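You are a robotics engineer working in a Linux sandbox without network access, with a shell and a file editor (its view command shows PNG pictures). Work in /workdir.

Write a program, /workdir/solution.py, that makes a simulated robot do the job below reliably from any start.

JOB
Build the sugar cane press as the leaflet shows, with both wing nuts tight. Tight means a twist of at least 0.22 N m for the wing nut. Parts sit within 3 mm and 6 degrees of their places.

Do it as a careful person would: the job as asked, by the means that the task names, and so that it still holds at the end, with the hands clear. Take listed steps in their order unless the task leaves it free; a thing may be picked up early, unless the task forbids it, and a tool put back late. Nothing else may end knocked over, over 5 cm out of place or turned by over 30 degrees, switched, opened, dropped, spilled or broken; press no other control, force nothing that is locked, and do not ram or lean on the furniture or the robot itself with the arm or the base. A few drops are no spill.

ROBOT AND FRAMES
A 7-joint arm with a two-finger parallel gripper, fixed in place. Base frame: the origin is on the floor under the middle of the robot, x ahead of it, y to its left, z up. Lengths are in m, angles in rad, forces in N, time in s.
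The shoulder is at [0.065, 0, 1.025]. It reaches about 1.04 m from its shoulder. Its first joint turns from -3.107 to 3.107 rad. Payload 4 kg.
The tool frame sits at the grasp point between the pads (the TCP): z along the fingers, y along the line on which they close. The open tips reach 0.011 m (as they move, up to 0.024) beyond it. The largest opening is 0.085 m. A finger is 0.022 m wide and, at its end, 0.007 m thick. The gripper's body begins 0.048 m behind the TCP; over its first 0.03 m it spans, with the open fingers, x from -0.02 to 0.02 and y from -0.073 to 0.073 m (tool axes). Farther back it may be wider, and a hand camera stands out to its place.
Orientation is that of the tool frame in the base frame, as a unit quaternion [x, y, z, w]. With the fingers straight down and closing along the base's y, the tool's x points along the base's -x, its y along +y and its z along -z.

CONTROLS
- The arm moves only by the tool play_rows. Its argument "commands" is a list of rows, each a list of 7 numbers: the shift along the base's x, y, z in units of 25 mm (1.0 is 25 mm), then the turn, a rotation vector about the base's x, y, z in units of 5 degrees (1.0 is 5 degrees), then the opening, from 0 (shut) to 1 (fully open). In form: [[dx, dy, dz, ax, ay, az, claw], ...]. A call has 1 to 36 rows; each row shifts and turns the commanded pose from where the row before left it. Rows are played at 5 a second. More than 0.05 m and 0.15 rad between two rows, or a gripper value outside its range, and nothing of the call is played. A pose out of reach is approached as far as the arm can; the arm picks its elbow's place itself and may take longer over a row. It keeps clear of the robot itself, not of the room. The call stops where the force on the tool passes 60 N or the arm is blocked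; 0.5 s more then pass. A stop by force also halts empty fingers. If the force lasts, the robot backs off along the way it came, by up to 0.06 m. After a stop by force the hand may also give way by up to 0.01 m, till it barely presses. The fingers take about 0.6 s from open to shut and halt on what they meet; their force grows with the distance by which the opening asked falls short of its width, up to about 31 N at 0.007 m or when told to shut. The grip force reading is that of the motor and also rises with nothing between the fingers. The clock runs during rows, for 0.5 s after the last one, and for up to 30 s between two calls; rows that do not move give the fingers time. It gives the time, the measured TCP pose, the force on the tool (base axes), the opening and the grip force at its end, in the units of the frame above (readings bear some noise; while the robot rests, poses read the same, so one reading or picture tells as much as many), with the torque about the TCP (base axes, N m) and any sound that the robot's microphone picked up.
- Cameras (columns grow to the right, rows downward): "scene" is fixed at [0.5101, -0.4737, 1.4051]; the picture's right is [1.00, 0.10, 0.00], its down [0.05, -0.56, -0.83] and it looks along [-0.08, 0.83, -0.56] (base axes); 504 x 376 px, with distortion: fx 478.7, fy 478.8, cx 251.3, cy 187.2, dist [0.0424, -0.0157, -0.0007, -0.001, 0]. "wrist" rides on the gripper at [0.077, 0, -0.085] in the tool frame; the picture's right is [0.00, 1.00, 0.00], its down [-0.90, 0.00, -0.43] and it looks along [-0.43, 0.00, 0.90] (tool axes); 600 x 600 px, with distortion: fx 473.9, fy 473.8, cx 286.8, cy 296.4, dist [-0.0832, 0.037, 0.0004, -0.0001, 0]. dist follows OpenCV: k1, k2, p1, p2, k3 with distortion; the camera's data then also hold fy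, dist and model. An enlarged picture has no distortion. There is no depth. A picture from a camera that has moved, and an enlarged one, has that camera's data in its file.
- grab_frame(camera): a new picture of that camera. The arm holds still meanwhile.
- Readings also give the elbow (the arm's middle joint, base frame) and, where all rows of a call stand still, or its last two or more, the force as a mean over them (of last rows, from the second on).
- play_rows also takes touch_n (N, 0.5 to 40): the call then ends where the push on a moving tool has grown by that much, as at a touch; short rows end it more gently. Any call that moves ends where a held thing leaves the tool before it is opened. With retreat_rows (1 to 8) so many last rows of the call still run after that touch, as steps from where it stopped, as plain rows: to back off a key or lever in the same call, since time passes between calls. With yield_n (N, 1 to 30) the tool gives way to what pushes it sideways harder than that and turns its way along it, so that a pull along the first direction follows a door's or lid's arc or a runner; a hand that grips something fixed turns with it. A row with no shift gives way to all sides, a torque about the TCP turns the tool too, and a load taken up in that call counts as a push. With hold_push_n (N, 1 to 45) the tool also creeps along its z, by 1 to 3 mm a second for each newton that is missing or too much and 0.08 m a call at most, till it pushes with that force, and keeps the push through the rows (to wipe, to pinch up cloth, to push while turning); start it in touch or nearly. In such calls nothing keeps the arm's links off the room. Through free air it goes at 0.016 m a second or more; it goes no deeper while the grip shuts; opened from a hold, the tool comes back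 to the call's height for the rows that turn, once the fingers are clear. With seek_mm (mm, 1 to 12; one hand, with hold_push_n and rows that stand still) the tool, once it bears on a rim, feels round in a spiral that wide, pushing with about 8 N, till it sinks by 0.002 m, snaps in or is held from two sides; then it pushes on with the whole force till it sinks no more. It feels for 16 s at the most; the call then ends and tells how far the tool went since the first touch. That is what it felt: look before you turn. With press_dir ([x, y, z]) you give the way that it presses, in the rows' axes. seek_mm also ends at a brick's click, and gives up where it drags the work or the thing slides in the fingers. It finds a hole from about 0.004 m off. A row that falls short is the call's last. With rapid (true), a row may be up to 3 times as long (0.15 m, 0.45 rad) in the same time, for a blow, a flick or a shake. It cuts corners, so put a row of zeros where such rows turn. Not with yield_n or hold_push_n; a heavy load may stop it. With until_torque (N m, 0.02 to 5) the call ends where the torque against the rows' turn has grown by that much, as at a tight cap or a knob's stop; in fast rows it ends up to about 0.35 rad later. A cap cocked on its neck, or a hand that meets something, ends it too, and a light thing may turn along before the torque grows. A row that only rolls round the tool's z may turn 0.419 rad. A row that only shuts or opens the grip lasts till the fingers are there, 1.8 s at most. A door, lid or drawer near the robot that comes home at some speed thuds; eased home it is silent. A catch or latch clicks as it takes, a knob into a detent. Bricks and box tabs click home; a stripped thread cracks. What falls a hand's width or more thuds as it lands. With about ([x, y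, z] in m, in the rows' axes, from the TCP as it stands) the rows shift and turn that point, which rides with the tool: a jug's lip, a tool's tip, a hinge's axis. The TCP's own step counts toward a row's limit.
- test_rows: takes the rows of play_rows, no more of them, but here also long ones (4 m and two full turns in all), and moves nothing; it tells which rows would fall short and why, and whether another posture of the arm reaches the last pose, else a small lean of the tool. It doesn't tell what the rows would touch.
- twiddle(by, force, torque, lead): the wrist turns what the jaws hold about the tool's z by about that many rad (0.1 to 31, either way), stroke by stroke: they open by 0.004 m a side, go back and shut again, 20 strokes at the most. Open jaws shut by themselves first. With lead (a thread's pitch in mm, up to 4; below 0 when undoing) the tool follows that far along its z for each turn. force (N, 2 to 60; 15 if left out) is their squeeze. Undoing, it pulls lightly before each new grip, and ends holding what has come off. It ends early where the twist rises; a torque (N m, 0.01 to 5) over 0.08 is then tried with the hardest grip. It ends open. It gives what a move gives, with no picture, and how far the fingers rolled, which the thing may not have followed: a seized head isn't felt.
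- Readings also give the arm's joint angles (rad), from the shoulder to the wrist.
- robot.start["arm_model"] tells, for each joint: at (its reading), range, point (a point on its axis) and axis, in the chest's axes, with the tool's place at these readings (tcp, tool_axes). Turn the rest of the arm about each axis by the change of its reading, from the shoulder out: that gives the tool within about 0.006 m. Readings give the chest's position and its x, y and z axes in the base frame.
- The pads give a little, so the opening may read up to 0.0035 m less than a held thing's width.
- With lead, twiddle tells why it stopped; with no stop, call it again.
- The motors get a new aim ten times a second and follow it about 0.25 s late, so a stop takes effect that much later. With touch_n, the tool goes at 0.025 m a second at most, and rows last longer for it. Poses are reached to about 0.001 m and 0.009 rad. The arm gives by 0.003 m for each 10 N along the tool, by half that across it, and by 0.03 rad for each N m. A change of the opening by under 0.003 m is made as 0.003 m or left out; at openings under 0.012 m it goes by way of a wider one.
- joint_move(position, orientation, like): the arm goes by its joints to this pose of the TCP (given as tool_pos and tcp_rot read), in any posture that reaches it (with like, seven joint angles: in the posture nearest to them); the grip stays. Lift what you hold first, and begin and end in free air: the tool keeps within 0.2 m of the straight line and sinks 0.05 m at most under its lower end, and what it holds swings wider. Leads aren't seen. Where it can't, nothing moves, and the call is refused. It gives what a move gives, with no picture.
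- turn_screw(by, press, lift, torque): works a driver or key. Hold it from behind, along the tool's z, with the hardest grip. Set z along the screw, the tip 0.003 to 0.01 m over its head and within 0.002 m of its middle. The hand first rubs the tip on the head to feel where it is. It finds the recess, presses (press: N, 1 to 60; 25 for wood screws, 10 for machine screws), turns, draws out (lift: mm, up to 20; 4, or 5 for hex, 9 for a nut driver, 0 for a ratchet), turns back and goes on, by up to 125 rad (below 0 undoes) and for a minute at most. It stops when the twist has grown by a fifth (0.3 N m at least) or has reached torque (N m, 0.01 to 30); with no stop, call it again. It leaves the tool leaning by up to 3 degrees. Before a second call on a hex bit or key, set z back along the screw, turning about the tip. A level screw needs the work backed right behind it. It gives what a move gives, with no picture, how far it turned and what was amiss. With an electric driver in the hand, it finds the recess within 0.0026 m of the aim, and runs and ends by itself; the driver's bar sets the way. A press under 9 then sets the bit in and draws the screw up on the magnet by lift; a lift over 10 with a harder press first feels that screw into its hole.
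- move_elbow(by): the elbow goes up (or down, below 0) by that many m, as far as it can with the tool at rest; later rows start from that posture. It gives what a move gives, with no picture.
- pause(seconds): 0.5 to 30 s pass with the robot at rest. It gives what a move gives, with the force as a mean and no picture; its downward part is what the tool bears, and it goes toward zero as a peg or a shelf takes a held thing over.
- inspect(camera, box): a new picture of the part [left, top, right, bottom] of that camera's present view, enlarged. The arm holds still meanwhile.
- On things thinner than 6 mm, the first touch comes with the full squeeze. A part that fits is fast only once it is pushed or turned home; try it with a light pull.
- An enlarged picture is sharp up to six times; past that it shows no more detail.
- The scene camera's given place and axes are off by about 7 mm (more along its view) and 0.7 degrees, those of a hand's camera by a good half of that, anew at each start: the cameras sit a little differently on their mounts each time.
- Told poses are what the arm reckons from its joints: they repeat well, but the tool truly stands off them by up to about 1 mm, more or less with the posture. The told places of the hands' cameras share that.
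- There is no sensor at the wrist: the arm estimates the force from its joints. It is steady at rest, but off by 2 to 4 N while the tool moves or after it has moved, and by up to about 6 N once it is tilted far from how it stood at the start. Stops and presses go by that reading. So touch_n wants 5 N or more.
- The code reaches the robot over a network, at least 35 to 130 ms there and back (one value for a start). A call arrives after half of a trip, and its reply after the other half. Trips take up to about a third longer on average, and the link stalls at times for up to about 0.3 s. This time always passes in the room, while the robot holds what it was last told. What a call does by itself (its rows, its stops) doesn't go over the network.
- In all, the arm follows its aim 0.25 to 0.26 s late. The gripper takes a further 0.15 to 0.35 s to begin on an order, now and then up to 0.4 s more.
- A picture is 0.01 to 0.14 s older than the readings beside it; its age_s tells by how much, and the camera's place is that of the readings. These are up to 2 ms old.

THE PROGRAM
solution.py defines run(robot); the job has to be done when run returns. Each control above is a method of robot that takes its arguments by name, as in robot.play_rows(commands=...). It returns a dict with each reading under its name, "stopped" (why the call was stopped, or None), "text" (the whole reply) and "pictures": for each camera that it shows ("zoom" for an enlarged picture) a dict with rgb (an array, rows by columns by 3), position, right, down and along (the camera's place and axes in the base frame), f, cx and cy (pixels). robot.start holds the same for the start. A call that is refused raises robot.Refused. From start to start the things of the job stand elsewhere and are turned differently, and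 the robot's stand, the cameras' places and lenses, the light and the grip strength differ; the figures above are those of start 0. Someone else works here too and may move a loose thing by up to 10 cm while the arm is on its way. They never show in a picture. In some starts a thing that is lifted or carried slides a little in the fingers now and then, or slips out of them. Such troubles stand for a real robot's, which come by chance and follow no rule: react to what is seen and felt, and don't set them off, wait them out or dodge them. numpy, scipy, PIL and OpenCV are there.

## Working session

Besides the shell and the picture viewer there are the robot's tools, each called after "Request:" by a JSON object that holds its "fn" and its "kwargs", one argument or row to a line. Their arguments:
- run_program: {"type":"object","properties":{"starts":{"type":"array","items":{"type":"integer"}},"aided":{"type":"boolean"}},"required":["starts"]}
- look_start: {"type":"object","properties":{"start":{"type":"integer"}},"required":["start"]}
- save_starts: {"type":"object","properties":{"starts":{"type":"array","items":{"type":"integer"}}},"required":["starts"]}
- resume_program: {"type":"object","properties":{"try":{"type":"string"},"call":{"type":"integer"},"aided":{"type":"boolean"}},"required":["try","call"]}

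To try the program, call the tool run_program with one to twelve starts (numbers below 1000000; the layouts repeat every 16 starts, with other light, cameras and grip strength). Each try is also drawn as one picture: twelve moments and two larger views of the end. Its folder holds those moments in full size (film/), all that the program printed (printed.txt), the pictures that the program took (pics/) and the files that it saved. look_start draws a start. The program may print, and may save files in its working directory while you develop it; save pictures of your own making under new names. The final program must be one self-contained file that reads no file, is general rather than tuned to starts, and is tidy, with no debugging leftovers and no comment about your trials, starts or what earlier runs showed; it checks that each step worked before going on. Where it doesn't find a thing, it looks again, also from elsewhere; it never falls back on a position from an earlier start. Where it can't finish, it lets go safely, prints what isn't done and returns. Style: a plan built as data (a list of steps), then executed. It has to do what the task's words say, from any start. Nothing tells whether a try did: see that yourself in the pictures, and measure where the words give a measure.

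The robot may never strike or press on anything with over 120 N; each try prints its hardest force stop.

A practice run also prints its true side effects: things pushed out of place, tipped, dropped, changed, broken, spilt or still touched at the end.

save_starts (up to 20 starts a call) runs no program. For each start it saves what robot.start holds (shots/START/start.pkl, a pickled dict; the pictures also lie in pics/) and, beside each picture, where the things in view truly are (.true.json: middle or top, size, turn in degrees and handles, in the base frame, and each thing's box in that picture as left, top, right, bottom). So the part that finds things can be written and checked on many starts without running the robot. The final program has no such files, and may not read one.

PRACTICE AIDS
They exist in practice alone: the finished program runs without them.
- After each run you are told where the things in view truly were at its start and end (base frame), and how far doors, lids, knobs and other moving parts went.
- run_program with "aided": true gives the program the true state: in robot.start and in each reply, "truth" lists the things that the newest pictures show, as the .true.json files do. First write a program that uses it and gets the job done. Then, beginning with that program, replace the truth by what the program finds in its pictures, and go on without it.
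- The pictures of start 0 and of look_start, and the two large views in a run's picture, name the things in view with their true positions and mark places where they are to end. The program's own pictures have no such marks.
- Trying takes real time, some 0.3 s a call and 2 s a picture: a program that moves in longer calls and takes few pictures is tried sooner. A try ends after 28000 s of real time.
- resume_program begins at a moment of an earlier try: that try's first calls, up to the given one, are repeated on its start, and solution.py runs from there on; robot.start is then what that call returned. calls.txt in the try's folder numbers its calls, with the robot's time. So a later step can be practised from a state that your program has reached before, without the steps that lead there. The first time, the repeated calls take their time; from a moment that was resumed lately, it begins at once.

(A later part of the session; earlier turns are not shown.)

```bash
cd /workdir && cat src/00_head.py src/10_geometry.py src/20_shapes.py
```

```text
"""Builds the sugar cane press as its leaflet shows."""
from collections import Counter
from contextlib import contextmanager, suppress
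from copy import copy
from functools import cached_property, lru_cache
from heapq import heapify, heappop, heappush
from itertools import product
from typing import NamedTuple

import cv2
import numpy as np
from scipy.optimize import least_squares
from scipy.spatial.transform import Rotation

# ---------------------------------------------------------------- geometry
MM = 0.001
DEG = np.pi / 180
EYE = np.eye(3)
UP = EYE[2]
DOWN = np.diag([-1.0, 1.0, -1.0])
inv = np.linalg.inv
norm = np.linalg.norm


def rot(vector):
    return cv2.Rodrigues(np.array(vector, float))[0]


def rx(angle):
    return rot([angle, 0, 0])


def ry(angle):
    return rot([0, angle, 0])


def rz(angle):
    return rot([0, 0, angle])


def rotvec(R):
    return Rotation.from_matrix(R[:3, :3]).as_rotvec()


def pose(t=(0, 0, 0), R=EYE):
    T = np.eye(4)
    T[:3, :3], T[:3, 3] = R, t
    return T


def mean_pose(poses):
    poses = np.array(poses)
    return pose(poses[:, :3, 3].mean(0), Rotation.from_matrix(poses[:, :3, :3]).mean().as_matrix())


def apply(T, points):
    return np.asarray(points, float) @ T[:3, :3].T + T[:3, 3]


def apply_each(poses, points):
    return points @ poses[:, :3, :3].transpose(0, 2, 1) + poses[:, None, :3, 3]


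def shifted(T, by):
    return pose(T[:3, 3] + by, T[:3, :3])


def turned(T, R, about):
    return pose(R @ (T[:3, 3] - about) + about, R @ T[:3, :3])


def unit(v):
    return v / np.maximum(norm(v, axis=-1, keepdims=True), 1e-12)


def wrap(angle, period=2 * np.pi):
    return (angle + period / 2) % period - period / 2


def yaw_of(T):
    return np.arctan2(T[1, 0] - T[0, 1], T[0, 0] + T[1, 1])


def tilt_of(T):
    return np.arccos(np.clip(T[2, 2], -1, 1))


def between(a, b):
    return np.arccos(np.clip(a @ b, -1, 1))


def swing(a, b, most=np.pi):
    """The shortest rotation that takes direction a to direction b, or toward it by that much at most."""
    return rot(unit(np.cross(a, b)) * min(between(a, b), most))


def circle(r, x=0.0, y=0.0, n=40):
    a = np.arange(n) * 2 * np.pi / n
    return np.c_[x + r * np.cos(a), y + r * np.sin(a)]


def rect(w, h, x=0.0, y=0.0):
    return np.array([[-w, -h], [w, -h], [w, h], [-w, h]]) / 2 + [x, y]


def along_loop(loop, step):
    """Points about a step apart on a closed line, and the line's direction at each."""
    ends = np.roll(loop, -1, 0)
    counts = np.maximum(1, np.round(norm(ends - loop, axis=1) / step + 0.0137)).astype(int)
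    side = np.repeat(np.arange(len(loop)), counts)
    share = np.concatenate([(np.arange(n) + 0.5) / n for n in counts])[:, None]
    return loop[side] + share * (ends - loop)[side], unit(ends - loop)[side]


class Solid:
    """A body made from a flat figure. Given in mm, kept in m."""

    def __init__(self, loops, low, high, frame):
        self.loops = [np.array(loop, float) * MM for loop in loops]
        self.low, self.high = np.array(low) * MM, np.array(high) * MM
        self.frame = pose(frame[:3, 3] * MM, frame[:3, :3])
        self.into = inv(self.frame)

    @cached_property
    def field(self):
        corner = self.loops[0].min(0)
        cell = max(np.ptp(self.loops[0], axis=0).max() / 400, 0.08 * MM)
        corner = corner - 30 * cell
        size = ((self.loops[0].max(0) - corner) / cell).astype(int) + 30
        mask = np.zeros(size[::-1], np.uint8)
        cv2.fillPoly(mask, [np.round((p - corner) / cell * 16).astype(np.int32) for p in self.loops], 1, shift=4)
        signed = cv2.distanceTransform(1 - mask, cv2.DIST_L2, 5) - cv2.distanceTransform(mask, cv2.DIST_L2, 5)
        return corner, cell, size, (signed + mask * 1.5) * cell

    def flat_distance(self, u, v):
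        corner, cell, size, signed = self.field
        u, v = (u - corner[0]) / cell + 0.5, (v - corner[1]) / cell + 0.5
        i, j = np.clip(u, 0, size[0] - 1), np.clip(v, 0, size[1] - 1)
        inner = signed[j.astype(int), i.astype(int)]
        return np.maximum(inner, 0.7 * inner) + cell * np.hypot(u - i, v - j)

    def hides(self, points, eye):
        """Which of the points are out of sight of the eye because of this body."""
        p = apply(self.into, points)
        ray = unit(apply(self.into, eye) - p)
        ray[np.abs(ray) < 1e-9] = 1e-9
        a, b = (self.low - p) / ray, (self.high - p) / ray
        enter, leave = np.maximum(np.minimum(a, b).max(1), 0.4 * MM), np.maximum(a, b).min(1)
        hidden = leave > enter
        if hidden.any():
            t = enter[hidden, None] + (leave - enter)[hidden, None] * np.linspace(0.1, 0.99, 14) ** 1.7
            hidden[hidden] = self.distance(p[hidden, None] + t[..., None] * ray[hidden, None]).min(1) < -0.1 * MM
        return hidden


class Slab(Solid):
    """An outline with holes, drawn out along z."""

    def __init__(self, outline, z0, z1, holes=(), frame=pose()):
        outline = np.array(outline, float)
        super().__init__([outline, *holes], [*outline.min(0), z0], [*outline.max(0), z1], frame)

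    def distance(self, p):
        side = self.flat_distance(p[..., 0], p[..., 1])
        end = np.maximum(self.low[2] - p[..., 2], p[..., 2] - self.high[2])
        return np.where((side > 0) & (end > 0), np.hypot(side, end), np.maximum(side, end))

    def edges(self, step):
        z0, z1 = self.low[2], self.high[2]
        n = max(1, round((z1 - z0) / step + 0.0137))
        for loop in self.loops:
            p, t = along_loop(loop, step)
            for z in (z0, z1):
                yield np.c_[p, np.full(len(p), z)], np.c_[t, np.zeros(len(p))]
            if len(loop) < 16:
                z = z0 + (np.arange(n) + 0.5) / n * (z1 - z0)
                yield np.c_[np.repeat(loop, n, 0), np.tile(z, len(loop))], np.tile(UP, (n * len(loop), 1))

    def limbs(self, eye, step):
        return []


class Lathe(Solid):
    """A profile of (radius, z) points, spun about z."""

    def __init__(self, profile, frame=pose()):
        self.profile = np.array(profile, float)
        r, z = self.profile.T
        figure = np.c_[np.where(r == 0, -3, r), z]
        super().__init__([figure], [-r.max(), -r.max(), z.min()], [r.max(), r.max(), z.max()], frame)
        self.profile *= MM

    def distance(self, p):
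        return self.flat_distance(np.hypot(p[..., 0], p[..., 1]), p[..., 2])

    def edges(self, step):
        for r, z in self.profile[self.profile[:, 0] > 0]:
            c = circle(1, n=max(16, round(2 * np.pi * r / step)))
            yield np.c_[c * r, np.full(len(c), z)], np.c_[-c[:, 1], c[:, 0], np.zeros(len(c))]

    def limbs(self, eye, step):
        """The outlines of the round sides, which shift with the eye."""
        for (r0, z0), (r1, z1) in zip(self.profile, self.profile[1:]):
            if r0 == r1 and z1 > z0 and norm(eye[:2]) > 1.5 * r0:
                n = max(2, round((z1 - z0) / step + 0.0137))
                z = z0 + (np.arange(n) + 0.5) / n * (z1 - z0)
                for side in (1, -1):
                    a = np.arctan2(eye[1], eye[0]) + side * np.arccos(r0 / norm(eye[:2]))
                    yield np.c_[np.full(n, r0 * np.cos(a)), np.full(n, r0 * np.sin(a)), z], np.tile(UP, (n, 1))


def box(x0, x1, y0, y1, z0, z1):
    return Slab(rect(x1 - x0, y1 - y0, (x0 + x1) / 2, (y0 + y1) / 2), z0, z1)


class Shape:
    """Solids that make up one rigid part."""

    def __init__(self, solids, step, folds=1):
        self.solids, self.step, self.folds = solids, step * MM, folds
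        self.points, self.tangents = self.gather(lambda s: s.edges(self.step))
        self.low, self.high = self.points.min(0), self.points.max(0)
        self.middle = (self.low + self.high) / 2
        self.radius = norm(self.points - self.middle, axis=1).max()

    def gather(self, lines_of):
        lines = [(apply(s.frame, p), t @ s.frame[:3, :3].T) for s in self.solids for p, t in lines_of(s)]
        return [np.concatenate([np.zeros((0, 3))] + [line[k] for line in lines]) for k in (0, 1)]

    def lines(self, eye):
        p, t = self.gather(lambda s: s.limbs(apply(s.into, eye), self.step))
        return np.r_[self.points, p], np.r_[self.tangents, t]

    def distance(self, points):
        return np.min([s.distance(apply(s.into, points)) for s in self.solids], 0)

    def hides(self, points, eye):
        hidden = np.zeros(len(points), bool)
        for s in self.solids:
            hidden[~hidden] = s.hides(points[~hidden], eye)
        return hidden


class Thing:
    """A shape at a place."""

    def __init__(self, kind, T, shape=None):
        self.kind, self.T, self.shape = kind, T, shape or SHAPES[kind]
        self.score, self.merit = 0.0, 1.0

    @property
    def middle(self):
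        return apply(self.T, self.shape.middle)

    @property
    def points(self):
        return apply(self.T, self.shape.points)

    def distance(self, points):
        return self.shape.distance(apply(inv(self.T), points))

    def hides(self, points, eye):
        into = inv(self.T)
        return self.shape.hides(apply(into, points), apply(into, eye))


# ---------------------------------------------------------------- the kit and the hand (mm)
KING, LEFT, RIGHT = (0, 15.55), (-31.11, -15.55), (31.11, -15.55)
AXLES, STUDS = (KING, LEFT, RIGHT), ((-92, 0), (92, 0))


def gear_outline():
    angles = (np.arange(16)[:, None] * 22.5 + [-7.7, -2.45, 2.45, 7.7]).ravel() * DEG
    return np.tile([19, 24.35, 24.35, 19], 16)[:, None] * np.c_[np.cos(angles), np.sin(angles)]


def plate_outline():
    half = [(106, 15), (52, 15), (52, 34), (-52, 34), (-52, 15), (-106, 15)]
    return half + [(-x, -y) for x, y in half]


def peg(x, y, *profile):
    return Lathe([(0, profile[0][1]), *profile, (0, profile[-1][1])], pose([x, y, 0]))


WING = [(7.1, 2.3), (12, 4), (19, 14), (17.9, 21.6), (12, 21.6), (6.6, 11.9)]
BORES = [circle(10.8, *at) for at in AXLES]
SHAPES = {
    "base": Shape([box(-125, 125, -62, 62, 0, 7.9), Slab(rect(223.4, 111.8), 7.9, 32.4, [rect(131.8, 100)]),
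                   Slab(rect(131.8, 100), 7.9, 28.6, BORES), box(-11, 11, -82, -56, 24, 31)]
                  + [peg(*at, (9.5, 32.4), (9.5, 99.2), (3.9, 99.5), (3.9, 124.5), (3, 125.7)) for at in STUDS], 3),
    "bush": Shape([Lathe([(7.3, 0), (9.2, 0), (10.4, 1.2), (10.4, 11.6), (15, 11.6), (15, 19.6), (8.85, 19.6),
                          (7.3, 18.1)])], 1.5, 0),
    "roller": Shape([peg(0, 0, (5.5, 0), (7, 1.5), (7, 18.2), (20.5, 18.2), (20.5, 77.9), (7, 77.9), (7, 98.8)),
                     Slab(rect(9.4, 9.4), 99.8, 127.7)], 2, 4),
    "plate": Shape([Slab(plate_outline(), 0, 12, BORES + [circle(4.63, *at, 20) for at in STUDS])], 3),
    "nut": Shape([Lathe([(4.3, 0), (8.45, 0), (8.45, 11.9), (4.3, 11.9)])]
                 + [Slab(WING, -1.65, 1.65, frame=pose(R=rz(a) @ rx(np.pi / 2))) for a in (0, np.pi)], 1.2, 2),
    "gear": Shape([Slab(gear_outline(), 0, 12, [rect(10.23, 10.23)])], 1.5, 4),
    "bar": Shape([box(-124, 124, -8.8, 8.8, 20, 30), peg(0, 0, (13, 0), (13, 20))]
                 + [peg(x, 0, (10.9, 30), (10.9, 65), (6, 70)) for x in (-113, 113)], 3, 2),
    "board": Shape([box(-430, 430, -170, 170, -12, 0)], 8, 2),
    "leaflet": Shape([Slab(rect(420, 304, 0, 152), -3, 0, frame=pose(R=rx(61 * DEG))), box(-210, 210, 8, 175, 0, 2)], 8),
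    "holders": Shape([Slab(rect(32.4, 192, -200, -20), 0, 20, [circle(7.4, -200, y, 20) for y in (-100, -20, 60)]),
                      box(-86, -74, -131, -99, 0, 20), box(74, 86, -131, -99, 0, 20), box(-74, 74, -99, -91, 0, 8),
                      box(190, 350, 101, 129, 0, 8)], 4),
}


def open_fingers():
    """The pads of the wide open hand and their backs, in the tool frame."""
    half = np.r_[[[11, -26.4]], circle(4.6, 6.4, 6.4, 12)[:4]]
    return Shape([Slab(np.r_[half, half[::-1] * [-1, 1]], *sorted(side * np.array(layer)), frame=pose(R=rx(np.pi / 2)))
                  for side in (1, -1) for layer in ((42.7, 44.2), (44.2, 49.3))], 1)


def fingertip(gap):
    """How far the tips reach beyond the TCP at this opening."""
    return np.interp(gap, [0.013, 0.030, 0.047, 0.068, 0.085], [0.0243, 0.0237, 0.022, 0.0173, 0.011])


def hand_boxes(gap):
    """The hand in the tool frame, as boxes: four for the fingers, two for their links, then the knuckles and the rest."""
    g, tip = gap / 2 / MM, fingertip(gap) / MM
    right = [(-11, 11, g, g + 7.5, tip - 38, tip), (-8, 8, g + 7.5, g + 14, tip - 40, tip - 7),
             (-14, 14, g, g + 31, tip - 60, tip - 39)]
    pairs = [b for x0, x1, y0, y1, z0, z1 in right for b in ((x0, x1, y0, y1, z0, z1), (x0, x1, -y1, -y0, z0, z1))]
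    return pairs + [(-20, 20, -73, 73, -106, tip - 59), (-56, -32, -16, 16, -124, -87), (66, 100, -20, 20, -140, -87),
                    (30, 79, -45, 45, -172, -140), (-42, 42, -42, 42, -350, -106)]


@lru_cache(None)
def hand_shape(gap_mm):
    """What the fingers and the palm hide from the hand camera."""
    fingers = [box(*(np.array(b) + [-1, 1, -0.3, 0.3, -1, 1])) for b in hand_boxes(gap_mm * MM)[:6]]
    return Shape(fingers + [box(-20, 20, -40, 40, -106, -48)], 50)


@lru_cache(None)
def hand_points(gap_mm, coarse=1):
    """Points on the hand's skin, and the room that each one needs."""
    points, room = [], []
    for n, limits in enumerate(hand_boxes(gap_mm * MM)):
        step = coarse * (4.5 if n < 4 else 9 if n < 6 else 16)
        axes = [np.linspace(a, b, int((b - a) / step) + 2) for a, b in np.reshape(limits, (3, 2))]
        grid = np.stack(np.meshgrid(*axes, indexing="ij"), -1)
        if n == 6:
            grid[..., 1] *= np.interp(limits[5] - grid[..., 2], [0, 30], [31 + gap_mm / 2, 66 + gap_mm / 12]) / 73
        skin = np.ones(grid.shape[:3], bool)
        skin[1:-1, 1:-1, 1:-1] = False
        points.append(grid[skin] * MM)
        room.append(np.full(skin.sum(), 0 if n < 4 else 3 * MM if n < 6 else 7 * MM))
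    return np.concatenate(points), np.concatenate(room)
```

```bash
cd /workdir && cat src/40_arm.py src/50_bench.py
```

```text
# ---------------------------------------------------------------- the arm
UPPER_ARM, FOREARM, WRIST = 0.4208, 0.3143, 0.3095
NEAREST, FARTHEST, MOST_BEND = 0.26, 0.722, 2.02
OPEN = 0.085
# To keep off the mast on the stand's left: turns of the first joint, and the least lean of the upper arm at each.
MAST = (0.85, 1.15, 1.45, 1.7), (-0.3, 0.42, 0.55, 0.72)


class Trouble(Exception):
    """A step did not work out."""


class Arm:
    """Moves the tool, takes pictures and keeps the latest readings."""

    def __init__(self, robot):
        self.robot, self.state, self.asked_gap = robot, robot.start, OPEN
        points = np.array(robot.start["arm_model"]["point"]) + robot.start["chest position"]
        self.shoulder = np.r_[points[0, :2], points[1, 2]]
        self.lens = robot.start["pictures"]["wrist"]
        self.camera, self.offset = Camera(), pose()
        self.mount = inv(self.reading) @ View(self.lens, self.camera).told
        self.told_mounts = [self.mount]

    @property
    def reading(self):
        return pose(self.state["tool_pos"], Rotation.from_quat(self.state["tcp_rot"]).as_matrix())

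    @property
    def T(self):
        """The tool's pose, made to agree with the camera's place in the latest picture."""
        return self.reading @ self.offset

    @property
    def gap(self):
        return self.state["finger_gap"]

    @property
    def q(self):
        return np.array(self.state["joint angles"])

    def is_at(self, T):
        return norm((self.T - T)[:3, 3]) < 0.01 and norm(rotvec(T @ inv(self.T))) < 0.1

    def wrist(self, T):
        return T[:3, 3] - WRIST * T[:3, 2] - self.shoulder

    def joints(self, T):
        """The joint angles for this pose with the elbow up."""
        w = self.wrist(T)
        q1 = np.arctan2(w[1], w[0])
        q4 = np.arccos(np.clip((w @ w - UPPER_ARM ** 2 - FOREARM ** 2) / (2 * UPPER_ARM * FOREARM), -1, 1))
        q2 = np.arctan2(norm(w[:2]), w[2]) - np.arctan2(FOREARM * np.sin(q4), UPPER_ARM + FOREARM * np.cos(q4))
        M = (rz(q1) @ ry(q2 + q4)).T @ T[:3, :3]
        q5, q6, q7 = -np.arctan2(M[1, 2], M[0, 2]), tilt_of(M), wrap(np.pi - np.arctan2(M[2, 1], -M[2, 0]))
        return np.array([q1, q2, 0, q4, q5, q6, q7])

    def reaches(self, T):
        q = self.joints(T)
        return (NEAREST <= norm(self.wrist(T)) <= FARTHEST and q[1] > np.interp(q[0], *MAST) - 0.01
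                and abs(q[4]) < 1.9 and 0.24 < q[5] < 1.95 and abs(q[6]) < 2.9)

    def within_reach(self, T):
        """The pose, drawn toward the robot or away from it as far as need be."""
        w = self.wrist(T)
        low, high = np.sqrt(np.maximum(np.array([NEAREST + MM, FARTHEST - MM]) ** 2 - w[2] ** 2, 0.04))
        elbow = ry(np.interp(np.arctan2(w[1], w[0]), *MAST)) @ UP * UPPER_ARM
        low = max(low, elbow[0] + np.sqrt(max(FOREARM ** 2 - (w[2] - elbow[2]) ** 2, 0)))
        T = shifted(T, np.r_[unit(w[:2]) * np.clip(norm(w[:2]), low, high) - w[:2], 0])
        while self.joints(T)[5] > MOST_BEND and norm(self.wrist(T)[:2]) > low + 4 * MM:
            T = shifted(T, -4 * MM * np.r_[unit(w[:2]), 0])
        return T

    def leaning(self, T, point, rise):
        """The pose, leant outward about the point if that is needed to reach it and that much above it."""
        for _ in range(2):
            w = self.wrist(T) + UP * rise
            lean = np.clip((norm(w) - FARTHEST + MM) / WRIST, 0, 3 * DEG)
            T = turned(T, rot(unit(np.cross(w, UP)) * lean), point)
        return T

    def ask(self, control, **arguments):
        try:
            return getattr(self.robot, control)(**arguments)
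        except self.robot.Refused as refusal:
            raise Trouble(f"the robot refused to {control} ({refusal})") from refusal

    def call(self, control, **arguments):
        self.state = self.ask(control, **arguments)
        return self.state["stopped"]

    def rows(self, poses, step, turn):
        rows, last = [], self.T
        for T in poses:
            shift, spin = T[:3, 3] - last[:3, 3], rotvec(T @ inv(last))
            n = int(np.ceil(max(norm(shift) / step, norm(spin) / turn, 1e-6)))
            rows += [[*(shift / n / 0.025), *(spin / n / (5 * DEG)), self.asked_gap / OPEN]] * n
            last = T
        return np.array(rows).tolist()

    def follow(self, *poses, step=0.04, turn=0.14, **options):
        """Goes through the poses in straight lines; tells why it was stopped, if it was.

        A careful move that ends pressing on something eases off again.
        """
        rows, ahead = self.rows(poses, step, turn), unit((poses[-1] - self.T)[:3, 3])
        for i in range(0, len(rows), 36):
            if self.call("play_rows", commands=rows[i:i + 36], **options):
                return self.state["stopped"]
        short = (poses[-1] - self.T)[:3, 3] @ ahead
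        if "touch_n" in options and short > 1.2 * MM:
            self.call("play_rows", commands=self.rows([shifted(self.T, -ahead * (short - 0.4 * MM))], step, turn))
        return None

    def jump(self, T):
        """Goes by the joints, which also brings the elbow back up; tells whether it could."""
        try:
            return not self.call("joint_move", position=T[:3, 3].tolist(), like=self.joints(T).tolist(),
                                 orientation=Rotation.from_matrix(T[:3, :3]).as_quat().tolist())
        except Trouble:
            return False

    def roll(self, angle, step, **options):
        """Turns the tool about its own axis; tells why it was stopped, if it was."""
        n = int(np.ceil(abs(angle) / step + 1e-9))
        row = [0, 0, 0, *(self.T[:3, 2] * angle / n / (5 * DEG)).tolist(), self.asked_gap / OPEN]
        return self.call("play_rows", commands=[row] * n, **options)

    def seek(self):
        """Feels round for a hole under the held part, and pushes it in."""
        self.call("play_rows", commands=[[0, 0, 0, 0, 0, 0, self.asked_gap / OPEN]] * 3,
                  hold_push_n=11, seek_mm=4, press_dir=[0, 0, -1])

    def grip(self, gap):
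        self.asked_gap = float(np.clip(gap, 0, OPEN))
        self.call("play_rows", commands=[[0, 0, 0, 0, 0, 0, self.asked_gap / OPEN]])

    def look(self, point=None, radius=0.0):
        """A picture from the hand camera, once the arm has stopped swaying: the whole view, or enlarged round a point."""
        lens, size = self.lens, np.array(self.lens["rgb"].shape[1::-1])
        half, middle = size.min() / 2, size / 2
        if point is not None:
            p = apply(inv(self.T @ self.mount @ self.camera.error), point)
            flat = p[:2] / max(p[2], 0.02)
            r2 = min(flat @ flat, 1.0)
            half = np.clip(lens["f"] * radius / max(p[2], 0.02), size.min() / 12, half)
            middle = lens["f"] * flat * (1 + lens["dist"][0] * r2 + lens["dist"][1] * r2 * r2) + [lens["cx"], lens["cy"]]
            middle = np.clip(middle, half, size - half)
        for waited in (False, True):
            reply = self.ask("inspect", camera="wrist", box=[*(middle - half).tolist(), *(middle + half).tolist()])
            view = View(reply["pictures"]["zoom"], self.camera)
            if waited or norm((view.told - self.reading @ self.mount)[:3, 3]) < 2 * MM:
                break
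            self.call("pause", seconds=0.8)
        self.told_mounts.append(inv(self.reading) @ view.told)
        self.offset = self.told_mounts[-1] @ inv(self.mount)
        view.hand = Thing("hand", self.T, hand_shape(round(self.gap / MM)))
        return view


# ---------------------------------------------------------------- the bench, and ways across it
BOARD_THICKNESS = 0.012
SLACK = {"board": 0.6 * MM, "holders": 2 * MM, "leaflet": 8 * MM, "base": 0.5 * MM}


class Bench:
    """What stands where on the table."""

    def __init__(self, board):
        self.board = board
        self.fixed = [board, Thing("holders", board.T)]
        self.loose, self.built, self.awkward, self.front = [], [], [], 0.25

    @property
    def top(self):
        return self.board.T[2, 3]

    @property
    def things(self):
        return self.fixed + self.built + self.loose

    def around(self, thing):
        """The things that could hide some of this one."""
        return [t for t in self.things if t is not thing and t is not self.board
                and norm(t.middle - thing.middle) < t.shape.radius + thing.shape.radius + 0.1]

    def room(self, points, need=0.0, enough=0.03):
        """How far the points keep from everything, beyond what they need; for several sets of points, one value each."""
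        need = np.broadcast_to(need, points.shape[:-1])
        room = np.minimum(enough, points[..., 2] - need - (self.top - BOARD_THICKNESS) - SLACK["board"])
        low, high = points.reshape(-1, 3).min(0), points.reshape(-1, 3).max(0)
        for thing in self.things:
            if norm(thing.middle - np.clip(thing.middle, low, high)) < thing.shape.radius + need.max() + enough + 0.01:
                extra = need + SLACK.get(thing.kind, 2 * MM if thing in self.loose else 0.5 * MM)
                own = apply(inv(thing.T), points)
                near = np.maximum(thing.shape.low - own, own - thing.shape.high).max(-1) - extra < room
                room[near] = np.minimum(room[near], thing.shape.distance(own[near]) - extra[near])
        return room.min(-1)

    def hand_room(self, T, gap, enough=0.03):
        points, need = hand_points(round(gap / MM))
        return self.room(apply(T, points), need, enough)

    @contextmanager
    def without(self, part):
        self.loose.remove(part)
        try:
            yield
        finally:
            self.loose.append(part)


def lean_and_heading(T):
    lean = swing(-UP, T[:3, 2])
    return rotvec(lean), yaw_of(lean.T @ T[:3, :3] @ DOWN)


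def tool_pose(at, heading, lean=(0, 0, 0)):
    return pose(at, rot(lean) @ rz(heading) @ DOWN)


def crossing(arm, start, goal):
    """Poses from the start to the goal, turning whichever way keeps the last joint inside its range."""
    (lean0, heading0), (lean1, heading1) = lean_and_heading(start), lean_and_heading(goal)
    shift, ways = goal[:3, 3] - start[:3, 3], []
    for turn in wrap(heading1 - heading0) + np.array([0, -2, 2]) * np.pi:
        n = int(max(norm(shift) / 0.036, np.hypot(turn, norm(lean1 - lean0)) / 0.125)) + 1
        way = [arm.within_reach(tool_pose(start[:3, 3] + s * shift, heading0 + s * turn, lean0 + s * (lean1 - lean0)))
               for s in np.linspace(0, 1, n + 1)]
        end = arm.q[6] + wrap(np.diff([arm.joints(T)[6] for T in [arm.T, *way]])).sum()
        ways.append((abs(end), way))
    return min(ways, key=lambda w: w[0])[1]


def column(arm, T, height):
    """Poses from this one straight up to that height, as far as the reach allows."""
    n = int(np.ceil((height - T[2, 3]) / 0.036))
    return [arm.within_reach(shifted(T, UP * (height - T[2, 3]) * i / n)) for i in range(1, n + 1)]


def route(arm, bench, goal, load):
    """The lowest way up, across and down to the goal that keeps the hand and its load clear."""
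    start, best = arm.T, (-np.inf, None)
    points, need = hand_points(round(max(arm.gap, arm.asked_gap) / MM))
    points, need = np.r_[points[::2], load], np.r_[need[::2], np.zeros(len(load))]
    for height in max(start[2, 3], goal[2, 3]) + np.arange(0, 0.33, 0.03):
        up, down = column(arm, start, height), column(arm, goal, height)[::-1]
        way = up + crossing(arm, ([start] + up)[-1], (down + [goal])[0])[1:-1] + down
        spare = 0.0
        for T in way:
            aside = min(norm((T - end)[:2, 3]) + 0.05 * norm(rotvec(T @ inv(end))) for end in (start, goal))
            wanted = min(0.025, 0.5 * aside - 0.004)
            spare = min(spare, bench.room(apply(T, points), need, wanted) - wanted)
        if spare > best[0]:
            best = spare, way + [goal]
        if spare >= 0:
            break
    return best[1]
```

```bash
cd /workdir && cat src/55_grips.py
```

```text
# ---------------------------------------------------------------- choosing grips
class Site(NamedTuple):
    """Where the pads can pinch a part, in mm and degrees."""
    middle: tuple       # midway between the pads
    span: tuple         # from one pad to the other
    length: float       # of the lines of touch, along the part's axis
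    depth: float        # how far the tips should pass the middle
    turns: tuple = ()   # at which it repeats round the axis; none for all round
    cost: float = 0.0


class Rest(NamedTuple):
    """A way in which a part lies on the board, in degrees."""
    tilt: float
    slack: float        # let go this far off it, the part still falls into it
    cost: float = 0.0
    turns: tuple = ()


# A part is fitted by its first site, with the hand along its axis.
SITES = {
    "bush": [Site((0, 0, 15.6), (0, 30, 0), 8, 3), Site((0, 0, 5.5), (0, 20.8, 0), 9, 3, cost=0.5),
             Site((0, 9, 9.8), (0, 0, 19.6), 0, 4, cost=2)],
    "roller": [Site((0, 0, 119), (0, 9.6, 0), 17, 9, (0, 90, 180, 270)), Site((0, 0, 52), (0, 41, 0), 20, 10),
               Site((0, 0, 88), (0, 14, 0), 12, 6, cost=1)],
    "plate": [Site((0, 0, 6), (0, 68, 0), 12, 4, (0, 180)), Site((68, 0, 6), (0, 30, 0), 12, 4, (0, 180)),
              Site((0, 29, 6), (0, 0, 12), 0, 7, (0, 180), 2)],
    "nut": [Site((0, 0, 17), (37.5, 0, 0), 7, 8.5, (0, 180)), Site((0, 0, 6), (0, 16.9, 0), 10, 3, cost=1),
            Site((0, 6.6, 6), (0, 0, 11.9), 0, 4, cost=0.5), Site((0, 0, 6), (0, 16.9, 11.9), 0, 4, cost=1.5),
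            Site((0, 0, 0), (16.9, 0, 0), 0, 2, (0, 180), 2)],
    "gear": [Site((0, 0, 6), (0, 48.1, 0), 12, 3.5, tuple(np.arange(16) * 22.5 + 11.25)),
             Site((0, 15, 6), (0, 0, 12), 0, 5, cost=1)],
    "bar": [Site((0, 0, 25), (0, 18, 0), 10, 4, (0, 180)), Site((26, 0, 25), (0, 0, 10), 0, 6, (0, 180)),
            Site((113, 0, 52), (21.8, 0, 0), 20, 6, (0, 180))],
}
RESTS = {
    "bush": [Rest(0, 16), Rest(70, 20, 4)],
    "roller": [Rest(0, 0), Rest(90, 0, 5)],
    "plate": [Rest(0, 40)],
    "nut": [Rest(0, 35), Rest(90, 8, 10, (90, 270)), Rest(123, 36, 20, (90, 270))],
    "gear": [Rest(0, 40)],
    "bar": [Rest(0, 6), Rest(92, 0, 25, (90, 270))],
}
PLAYS = (6 * MM, 4.5 * MM, 3 * MM)
MOST_LEAN = 60 * DEG


class Grip(NamedTuple):
    """The tool's pose in a part's frame, the width between the pads and their play on each side when open."""
    T: np.ndarray
    width: float
    play: float = PLAYS[-1]

    @property
    def opening(self):
        return min(OPEN, self.width + 2 * self.play)


def way_out(T):
    """The direction nearest to straight up in which the open fingers slide off a part."""
    return unit(UP - T[2, 1] * T[:3, 1])


def way_from_under(T):
    """The level shift that draws the lower finger out from under a part; none unless the hand lies on its side."""
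    return -unit(T[:3, 2] * [1, 1, 0]) * 0.018 * (abs(T[2, 1]) > 0.45)


def grip_room(arm, bench, part_pose, grip):
    """The room that the hand has in coming to a part, shutting on it and leaving; below zero if it can't."""
    T = part_pose @ grip.T
    room = 0.01 if arm.reaches(T) and arm.reaches(shifted(T, way_out(T) * 0.015)) else -1.0
    for rise, gap in ((0, grip.opening), (0, grip.width), (0.012, grip.opening), (0.03, grip.opening)):
        if room >= 0:
            room = bench.hand_room(shifted(T, way_out(T) * rise), gap, room)
    return room


def spares(points, gap, play):
    """For each set of points in the tool frame: whether the hand keeps off them as it shuts by that play to that gap."""
    clear, (x, y, z) = True, np.moveaxis(points, -1, 0) / MM
    y = np.abs(y)
    for n, (x0, x1, y0, y1, z0, z1) in enumerate(hand_boxes(gap)):
        if y1 > 0:
            m = 0.8 if n < 4 else 4
            clear &= ~((x > x0 - m) & (x < x1 + m) & (y > y0) & (y < y1 + play / MM) & (z > z0 - m) & (z < z1 + m)).any(-1)
    return clear


def rests(kind, T):
    """With the tool at this pose in a part's frame: the directions that could be up in putting it down, and their costs."""
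    back, closing = -T[:3, 2], T[:3, 1]
    for rest in RESTS[kind]:
        for turn in np.array(rest.turns) * DEG if rest.turns else [np.arctan2(back[1], back[0])]:
            for share in (0, 0.5, 1) if rest.slack else (0,):
                up = rz(turn) @ ry(rest.tilt * DEG) @ UP
                up = swing(up, back, share * rest.slack * DEG) @ up
                if between(up, back) < MOST_LEAN:
                    yield 3 + rest.cost + 1.5 * share ** 2 + (between(up, back) / 0.7) ** 2 + 6 * (up @ closing) ** 2, up


class Pinch:
    """The hand, turned in one way, at a site of a part."""

    def __init__(self, arm, part, site, middle, span, R, fitting):
        self.part, self.site, self.middle, self.span, self.fitting = part, site, middle, span, fitting
        self.width, self.effort = abs(span @ R[:, 1]), np.inf
        spot = apply(part.T, middle)
        T = part.T @ pose(middle + R[:, 2] * (site.depth * MM - fingertip(self.width)), R)
        leant = arm.leaning(T, spot, 0.017)
        self.T = inv(part.T) @ leant
        if arm.reaches(leant):
            q, lean, slope = arm.joints(leant), between(leant[:3, 2], -UP), np.arcsin(abs(leant[2, 1]))
            askew, lever = between(unit(span), R[:, 1]) + 3 * between(T[:3, 2], leant[:3, 2]), norm((spot - part.middle)[:2])
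            self.effort = (site.cost + (lean / 0.7) ** 2 + (slope / 0.4) ** 2 + (askew / 0.4) ** 2 + lever / 0.012
                           + 0.08 * abs(q[6] - arm.q[6]) + 0.03 * q[6] ** 2)

    def best_grip(self, arm, bench, up):
        """The best place for the pads, with its cost; up is as in rests, or None for fitting the part."""
        grid = product((0,), np.arange(-5.6, 0.1, 0.7)) if up is None else product(range(-8, 9, 2), np.arange(-5.6, 10, 0.7))
        shifts = np.array([(aside, 0, deeper) for aside, deeper in grid]) * MM
        touches = [self.middle + self.span * side + UP * self.site.length * MM * along
                   for side in (0.5, -0.5) for along in (-0.4, 0, 0.4)]
        touches = apply(inv(self.T), touches) - shifts[:, None]
        inside = np.minimum(11 * MM - np.abs(touches[..., 0]), fingertip(self.width) - touches[..., 2])
        cover = np.clip(inside / (4 * MM), 0, 1).reshape(-1, 2, 3).mean(2).min(1)
        points, need = hand_points(round(self.width / MM), 4)
        hands, body = apply(self.T, points + shifts[:, None]), self.part.shape.points
        good, drop = cover > 0.4, np.zeros(len(shifts))
        if up is not None:
            drop = np.maximum((body @ up).min() - (hands @ up - need).min(1) + 1.5 * MM, 0)
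            good &= drop < 1.5 * MM
        good[good] = spares(apply(inv(self.T), body) - shifts[good, None], self.width + 1.8 * MM, PLAYS[0])
        if good.any():
            room = bench.room(apply(self.part.T, hands[good]), need, 2 * MM)
            costs = (3 * (1 - cover) + norm(shifts, axis=1) / 0.025 + drop / (2 * MM))[good] + 0.8 * (1 - room / (2 * MM))
            for i in [i for i in np.argsort(costs) if room[i] >= 0][:4]:
                for play in PLAYS:
                    grip = Grip(self.T @ pose(shifts[good][i]), self.width, play)
                    T = self.part.T @ grip.T
                    passed = np.array([apply(inv(shifted(T, way_out(T) * d)), self.part.points) for d in (0.008, 0.018, 0.035)])
                    if grip_room(arm, bench, self.part.T, grip) >= 0 and spares(passed, grip.opening - 3 * MM, 3 * MM).all():
                        return costs[i] + (PLAYS[0] - play) / (6 * MM), grip
        return np.inf, None


def pinches(arm, part):
    """The ways in which the hand might pinch the part as it lies."""
    up = part.T[2, :3]
    for site in SITES[part.kind]:
        turns = np.array(site.turns) * DEG if site.turns else np.arctan2(up[1], up[0]) + np.arange(0, 360, 15) * DEG
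        for turn, sign in product(turns, (1, -1) if site.span[2] else (1,)):
            middle, span = rz(turn) @ site.middle * MM, rz(turn) @ site.span * sign * MM
            slope = abs(between(up, unit(span)) - np.pi / 2)
            for skew in np.arange(0, min(slope, 25 * DEG) + 4 * DEG, 8 * DEG) if site.turns or site.span[2] else (0,):
                y = swing(unit(span), unit(span - up * (up @ span)), skew) @ unit(span)
                x = unit(np.cross(UP if abs(y[2]) < 0.5 else up, y))
                for pitch in np.arange(-180, 180, 7.5) * DEG if slope - skew < 50 * DEG else ():
                    R = np.c_[x, y, np.cross(x, y)] @ ry(pitch)
                    fitting = site is SITES[part.kind][0] and pitch == skew == 0
                    if between(R[:, 2], -up) < MOST_LEAN and (fitting or slope - skew < 18 * DEG):
                        yield Pinch(arm, part, site, middle, span, R, fitting)


def seating(arm, bench, kind, seat, grip):
    """Of the seat's alike turns, the one that suits this grip best; None if none does."""
    folds, options, best = SHAPES[kind].folds or 24, [], (np.inf, None)
    for k in range(folds):
        S = seat @ pose(R=rz(2 * np.pi * k / folds))
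        q = arm.joints(S @ grip.T)
        options.append((0.1 * abs(q[6] - arm.q[6]) + 0.1 * q[6] ** 2, k, S))
    for cost, _, S in sorted(options):
        if cost < best[0] - 0.1:
            leant = arm.leaning(S @ grip.T, S[:3, 3], 0.017) @ inv(grip.T)
            room = grip_room(arm, bench, leant, grip._replace(play=PLAYS[-1]))
            if room >= 0:
                sides = apply(S @ grip.T, [[0, side * (grip.width / 2 + 0.012), 0] for side in (1, -1)])
                best = min(best, (cost + 1 - bench.room(sides, enough=0.015) / 0.015, S), key=lambda option: option[0])
    return best[1]


def free_spots(arm, bench, near):
    """Places on the board, with what each costs: the roomy ones within easy reach first."""
    grid = np.stack(np.meshgrid(np.arange(-0.39, 0.4, 0.02), np.arange(-0.125, 0.13, 0.018), 0), -1).reshape(-1, 3)
    spots = apply(bench.board.T, grid)
    floor, funnel = (np.concatenate([np.c_[circle(r, n=16), np.full(16, z)] for r, z in rings]) for rings in
                     ([(0.02, 0.011), (0.04, 0.011)], [(0.012, 0.032), (0.02, 0.06), (0.04, 0.09), (0.05, 0.13)]))
    room = np.minimum(bench.room(spots[:, None] + funnel), 3 * bench.room(spots[:, None] + floor))
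    reach = norm((spots - arm.shoulder)[:, :2], axis=1)
    cost = 2 - room / 0.015 + (np.maximum(np.abs(reach - 0.49) - 0.09, 0) / 0.06) ** 2 + 2 * norm(spots - near, axis=1)
    above = [tool_pose(spot + UP * 0.17 - 0.02 * unit((spot - arm.shoulder) * [1, 1, 0]), 0) for spot in spots]
    cost += np.minimum([norm(arm.within_reach(T) - T) / 0.005 for T in above], 5)
    cost += sum(1.5 * np.exp(-(norm((spots - place)[:, :2], axis=1) / 0.05) ** 2) for place in bench.awkward)
    return [(cost[i], spots[i]) for i in np.argsort(cost)[:90]]


def resting(arm, bench, kind, grip, up, spots):
    """Where on the board to put down a part held by this grip, with that side up; None if there is no place."""
    body, options, grip = SHAPES[kind].points, [], grip._replace(play=PLAYS[-1])
    points, need = hand_points(round(grip.opening / MM), 4)
    rest = pose([*-(swing(up, UP) @ SHAPES[kind].middle)[:2], -(body @ up).min()], swing(up, UP))
    hand = rest @ grip.T
    points, need = np.r_[points, points + way_from_under(hand) @ hand[:3, :3]], np.r_[need, need]
    for (cost, spot), heading in product(spots, np.arange(0, 360, 20) * DEG):
        P = pose(spot, rz(heading)) @ rest
        if arm.reaches(P @ grip.T):
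            q = arm.joints(P @ grip.T)
            radial = abs(P[:2, 2] @ unit((spot - arm.shoulder)[:2]))
            options.append((cost + 0.1 * abs(q[6] - arm.q[6]) + 0.05 * q[6] ** 2 + 0.5 * (q[5] - 1.1) ** 2 + radial, P))
    if not options:
        return None
    costs, poses = map(np.array, zip(*options))
    hands, bodies = apply_each(poses @ grip.T, points), apply_each(poses, body[::len(body) // 100])
    for raised in (hands, bodies):
        raised[..., 2] = np.maximum(raised[..., 2], bench.top + 0.011)
    room = np.minimum(bench.room(hands, need, 0.01), bench.room(bodies, enough=0.01)) - 3 * MM
    overhang = np.maximum(bench.board.shape.low[1] + 0.03 - apply(inv(bench.board.T), bodies)[..., 1].min(1), 0)
    order = [i for i in np.argsort(costs - room / 0.004 + overhang / 0.015) if room[i] >= 0]
    return next((poses[i] for i in order[:20] if grip_room(arm, bench, shifted(poses[i], UP * 5 * MM), grip) >= 0), None)


def plan_taking(arm, bench, part, seat):
    """A grip for the part, and the side to turn up in putting it down again (None if it can go to the seat at once)."""
    ways = [(pinch.effort + cost, pinch, up) for pinch in pinches(arm, part) if pinch.effort < np.inf
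            for cost, up in [*rests(part.kind, pinch.T), *[(0, None)] * int(pinch.fitting and seat is not None)]]
    queue, placeless = [(way[0], n, None) for n, way in enumerate(ways)], Counter()
    heapify(queue)
    with bench.without(part):
        while queue:
            cost, n, grip = heappop(queue)
            _, pinch, up = ways[n]
            if grip is None:
                extra, grip = pinch.best_grip(arm, bench, up)
                if grip:
                    heappush(queue, (cost + 0.7 * extra, n, grip))
            elif up is None:
                if seating(arm, bench, part.kind, seat, grip) is not None:
                    return grip, None
            else:
                lean = tuple(np.round(4 * up @ grip.T[:3, :2]))
                if placeless[lean] < 3 and resting(arm, bench, part.kind, grip, up, free_spots(arm, bench, part.middle)) is not None:
                    return grip, up
                placeless[lean] += 1
    return None


def rough_grips(part, spot):
    """Ways to shut the fingers anyhow on a part at that spot, down to what it lies on, without swinging a long part round."""
    points, grips = part.points, []
    low = max(points[:, 2].min() + 3 * MM, points[norm((points - spot)[:, :2], axis=1) < 0.025, 2].max(initial=0) - 0.03)
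    for pitch, heading in product((0, 25 * DEG), np.arange(0, 360, 15) * DEG):
        tips = pose([*spot[:2], low + 11 * MM * np.sin(pitch)], rz(heading) @ ry(-pitch) @ DOWN)
        x, y, z = apply(inv(tips), points).T
        if ((np.abs(x) < 7 * MM) & (z < -3 * MM)).any():
            y = y[np.abs(x) < 12 * MM]
            grips.append(Grip(inv(part.T) @ tips @ pose([0, y.min() + np.ptp(y) / 2, -fingertip(np.ptp(y))]), np.ptp(y)))
    grips.sort(key=lambda grip: grip.width)
    return [grip for grip in grips if grip.width < min(0.07, grips[0].width + (0.008 if part.shape.radius > 0.04 else 1))
            and spares(apply(inv(grip.T), part.shape.points), grip.width + 3 * MM, 1.5 * MM)]


def plan_dragging(arm, bench, part):
    """For a part that is hemmed in: a rough grip, and a level shift that draws it toward more room; or None."""
    points = part.points[::3]
    on_table = points[:, 2].min() < bench.top - BOARD_THICKNESS / 2
    walls = [t for t in bench.things if t is not part and (on_table or t is not bench.board)]

    def rooms(shift):
        return [min(0.04, *(t.distance(points + share * shift).min() for t in walls)) for share in (0.3, 0.6, 1)]

    def bother(shift):
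        end = part.middle + shift
        by_edge = max(0.07 - bench.front - apply(inv(bench.board.T), end)[1], 0)
        known = any(norm(end - place) < 0.025 for place in bench.awkward)
        return 2 * by_edge + 0.03 * known + 0.15 * abs(norm((end - arm.shoulder)[:2]) - 0.49) - np.mean(rooms(shift))

    shifts = [rz(angle) @ [0.05, 0, 0] for angle in np.arange(0, 360, 15) * DEG]
    shifts = sorted((shift for shift in shifts if min(rooms(shift)) > min(0, *rooms(0)) - MM), key=bother)[:6]
    spots = sorted([part.middle, *points[::len(points) // 16]], key=lambda spot: norm((spot - part.middle)[:2]))
    with bench.without(part):
        grips = (grip for spot in spots for grip in rough_grips(part, spot) if grip_room(arm, bench, part.T, grip) >= 0)
        return next(((grip, shift) for grip in grips for shift in shifts
                     if all(grip_room(arm, bench, shifted(part.T, share * shift), grip) >= 0 for share in (0.5, 1))), None)
```

```bash
cd /workdir && cat src/70_handler.py
```

```text
# ---------------------------------------------------------------- taking and putting down
class Handler:
    """Takes loose parts, carries them and puts them down."""

    def __init__(self, arm, scout):
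        self.arm, self.scout = arm, scout
        self.held, self.width, self.doubts = None, 0.0, []

    @property
    def bench(self):
        return self.scout.bench

    @property
    def load(self):
        """The held part where it is now."""
        return Thing(self.held.kind, self.arm.T @ self.held.T)

    @property
    def grip(self):
        return Grip(inv(self.held.T), self.width)

    def check_hold(self):
        if self.held and abs(self.arm.gap - self.width + 1 * MM) > 4 * MM:
            kind, self.held = self.held.kind, None
            raise Trouble(f"the {kind} is not in the fingers")

    def move(self, *poses, **options):
        stopped = self.arm.follow(*poses, **options)
        self.check_hold()
        if stopped and "touch_n" not in options:
            raise Trouble("the hand was stopped on its way")

    def travel(self, T):
        try:
            arrived = self.scout.go(T, self.held.points[::3]) if self.held else self.scout.go(T)
        finally:
            self.check_hold()
        if not arrived:
            raise Trouble("the arm does not reach where it has to go")

    def tool_at(self, S, rise):
        """The tool's pose that holds the part that far above pose S."""
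        S = shifted(S, UP * rise)
        return self.arm.leaning(S @ self.grip.T, S[:3, 3], 0.0)

    def picture(self, thing):
        return self.arm.look(thing.middle, 1.25 * thing.shape.radius + 0.005)

    def sight_load(self):
        """Sees how the part sits in the fingers: as before, slid down or swung about the pads. Tells whether it has moved."""
        view = self.picture(self.load)
        T, load = self.arm.T, self.load
        pads = apply(T, UP * (fingertip(self.width) - 7 * MM))
        options = [fit(self.load, [view], (2, 1.2, 0.8), sure=HELD)]
        pivot, step = (load.T[:3, 2], 5 * DEG) if load.kind == "bar" else (T[:3, 1], 12 * DEG)
        for angle in np.arange(-6, 7) * step if norm(load.middle - pads) > 0.02 else (0,):
            swung = Thing(load.kind, turned(load.T, rot(pivot * angle), pads))
            slips = [turn * np.r_[np.cross(axis, swung.middle - pads), axis] for turn, axis in zip((0.03, 0.15, 0.03), T[:3, :3].T)]
            slips.append(np.r_[way_out(T), 0, 0, 0] * 3 * MM * (load.kind != "bar"))
            options.append(fit(swung, [view], (6, 3, 1.5, 0.8), sure=HELD, slips=slips))
        seen = max(options, key=lambda thing: likeness(view, thing) * (1.4 if thing is options[0] else 1))
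        self.held.T = inv(T) @ seen.T
        return norm(seen.points - load.points, axis=1).max() > 8 * MM

    def lift_clear(self):
        """Lifts the held part off whatever of the press reaches into it."""
        load, press = self.load, np.concatenate([t.points for t in self.bench.built])
        flat = apply(inv(load.T), press)[:, :2]
        within = ((flat > load.shape.low[:2]) & (flat < load.shape.high[:2])).all(1)
        rise = press[within, 2].max(initial=0) + 0.008 - load.points[:, 2].min()
        if rise > 0 and tilt_of(load.T) < 20 * DEG:
            self.move(self.tool_at(load.T, rise), step=0.006)

    def reach_round(self, part, grip):
        """Brings the open fingers round a part, with a last look at it on the way; returns the pose aimed at."""
        arm, bench = self.arm, self.bench
        arm.asked_gap = grip.opening
        T = part.T @ grip.T
        out = way_out(T)
        self.travel(arm.within_reach(shifted(T, out * 0.035)))
        view = self.picture(part)
        seen = fit(Thing(part.kind, part.T), [view], (4, 2, 1.2), bench.around(part), STEADY)
        ray, weights = unit(seen.middle - view.eye), np.array([1, 1, 36])
        seen.T = shifted(seen.T, -ray * ((seen.middle - part.middle) * weights @ ray) / (ray * weights @ ray))
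        if seen.score < 0.5 * part.score or norm(seen.middle - part.middle) > 4 * MM:
            raise Trouble(f"the {part.kind} is not where it was seen")
        pads = apply(T, UP * fingertip(grip.width))
        shift = apply(seen.T @ inv(part.T), pads) - pads
        T, part.T = shifted(T, shift), shifted(part.T, shift)
        self.move(arm.within_reach(shifted(T, out * 0.014)), step=0.012)
        self.move(T, step=0.003, touch_n=8)
        if (arm.T - T)[:3, 3] @ out > 3 * MM:
            raise Trouble(f"the fingers met something beside the {part.kind}")
        return T

    def pick(self, part, grip):
        arm, bench, T = self.arm, self.bench, self.reach_round(part, grip)
        out = way_out(T)
        bench.loose.remove(part)
        if bench.hand_room(shifted(T, -out * 0.8 * MM), grip.width) < 0:
            growth = (fingertip(grip.width) - fingertip(grip.opening)) * -T[2, 2]
            self.move(shifted(T, -out * (growth + 3 * MM)), step=0.001, touch_n=6)
            self.move(shifted(arm.T, out * (growth + 0.3 * MM)))
        arm.grip(0)
        centred = shifted(part.T, T[:3, 1] * (T[:3, 1] @ (arm.T - T)[:3, 3]))
        self.held, self.width = Thing(part.kind, inv(arm.T) @ centred), grip.width
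        self.check_hold()
        self.move(arm.within_reach(shifted(arm.T, out * 0.012)), step=0.006)
        self.move(arm.within_reach(shifted(arm.T, out * 0.024)), step=0.012)
        lever = norm((part.middle - apply(T, UP * fingertip(grip.width)))[:2])
        if lever > 0.025:
            self.move(*column(arm, arm.T, arm.T[2, 3] + 1.6 * lever), step=0.01)
        self.sight_load()
        self.lift_clear()

    def draw_off(self):
        arm = self.arm
        self.move(arm.within_reach(shifted(arm.T, way_out(arm.T) * 0.012)), step=0.006)
        self.move(arm.within_reach(shifted(arm.T, way_out(arm.T) * 0.035)), step=0.018)

    def release(self):
        """Lets go; a part that lies on the lower finger may first slide down to the board between barely open pads."""
        arm, self.held = self.arm, None
        if way_from_under(arm.T).any():
            self.move(shifted(arm.T, -UP * MM))
            arm.grip(self.width + 1 * MM)
            arm.grip(self.width + 4 * MM)
            self.move(shifted(arm.T, way_from_under(arm.T) + UP * 2.5 * MM), step=0.002)
        else:
            arm.grip(self.width + 2 * PLAYS[-1])
        self.draw_off()

    def put_down(self, *ups):
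        """Puts the held part on a free place of the board, with the first of these sides up for which there is one."""
        arm, bench, kind = self.arm, self.bench, self.held.kind
        for _ in range(3):
            spots = free_spots(arm, bench, self.load.middle)
            P = next((P for up in ups if (P := resting(arm, bench, kind, self.grip, up, spots)) is not None), None)
            if P is None:
                raise Trouble(f"there is no place to put the {kind} down")
            self.travel(arm.within_reach(shifted(P @ self.grip.T, UP * 0.025)))
            if not self.sight_load():
                break
        self.move(self.tool_at(P, 8 * MM), step=0.01)
        self.move(self.tool_at(P, -3 * MM), step=0.0015, touch_n=6)
        self.release()
        part = Thing(kind, pose([*P[:2, 3], bench.top], rz(yaw_of(P))) if tilt_of(P) < 45 * DEG else P)
        bench.loose.append(part)
        return part

    def set_aside(self):
        """Puts the held part down upright, or else in any way in which it can rest."""
        self.lift_clear()
        self.sight_load()
        self.put_down(*(up for _, up in sorted(rests(self.held.kind, self.grip.T), key=lambda rest: rest[0])),
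                      -self.grip.T[:3, 2])

    def failures_at(self, part):
        return sum(norm(part.middle - place) < 0.02 for place in self.doubts)

    def choose(self, kind):
        """The loose part of this kind that lies on the press, or else the one that looks the easiest to take."""
        def bother(part):
            on_press = part.points[:, 2].min() > self.bench.top + 6 * MM and self.scout.base.distance(part.points).min() < 0.1
            return (2 * self.failures_at(part) + tilt_of(part.T) + norm(part.middle - self.scout.base.middle)
                    + 2 * (part.merit < CERTAIN) - 4 * on_press)
        return min((t for t in self.bench.loose if t.kind == kind), key=bother, default=None)

    def make_room(self, part):
        """Moves a loose part that lies close to this one elsewhere; tells whether there was one that could be moved."""
        gaps = {other: other.distance(part.points).min() for other in self.bench.loose if other is not part}
        for other in sorted(gaps, key=gaps.get):
            if gaps[other] < 0.04 and other in self.bench.loose:
                other = self.scout.study(other)
                self.bench.awkward.append(other.middle)
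                if plan := plan_taking(self.arm, self.bench, other, None):
                    self.pick(other, plan[0])
                    self.put_down(plan[1])
                    return True
        return False

    def drag(self, part):
        """Draws a part that is hemmed in a little way toward more room; tells whether there was a way to."""
        arm, plan = self.arm, plan_dragging(self.arm, self.bench, part)
        if plan:
            grip, shift = plan
            self.bench.awkward.append(part.middle)
            start = self.reach_round(part, grip)
            arm.grip(0)
            self.move(shifted(start, shift + UP * MM), step=0.005, touch_n=12)
            part.T, self.width = shifted(part.T, (arm.T - start)[:3, 3]), grip.width
            self.release()
        return bool(plan)

    def fetch(self, kind, seat):
        """Ends holding a part of this kind in a grip that suits the seat, having regripped it as often as need be."""
        part = self.choose(kind)
        if part is None:
            raise Trouble(f"no {kind} is in sight")
        for _ in range(6):
            self.arm.asked_gap = OPEN
            self.doubts.append(part.middle)
            part = self.scout.study(part)
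            plan = plan_taking(self.arm, self.bench, part, seat)
            if plan is None:
                if self.failures_at(part) > 1 and (self.make_room(part) or self.drag(part)):
                    continue
                raise Trouble(f"there is no way to take the {kind}")
            grip, up = plan
            self.pick(part, grip)
            self.doubts.pop()
            if up is None:
                return
            if tilt_of(part.T) < 10 * DEG:
                self.bench.awkward.append(part.middle)
            part = self.put_down(up)
        raise Trouble(f"the {kind} won't stand upright")
```

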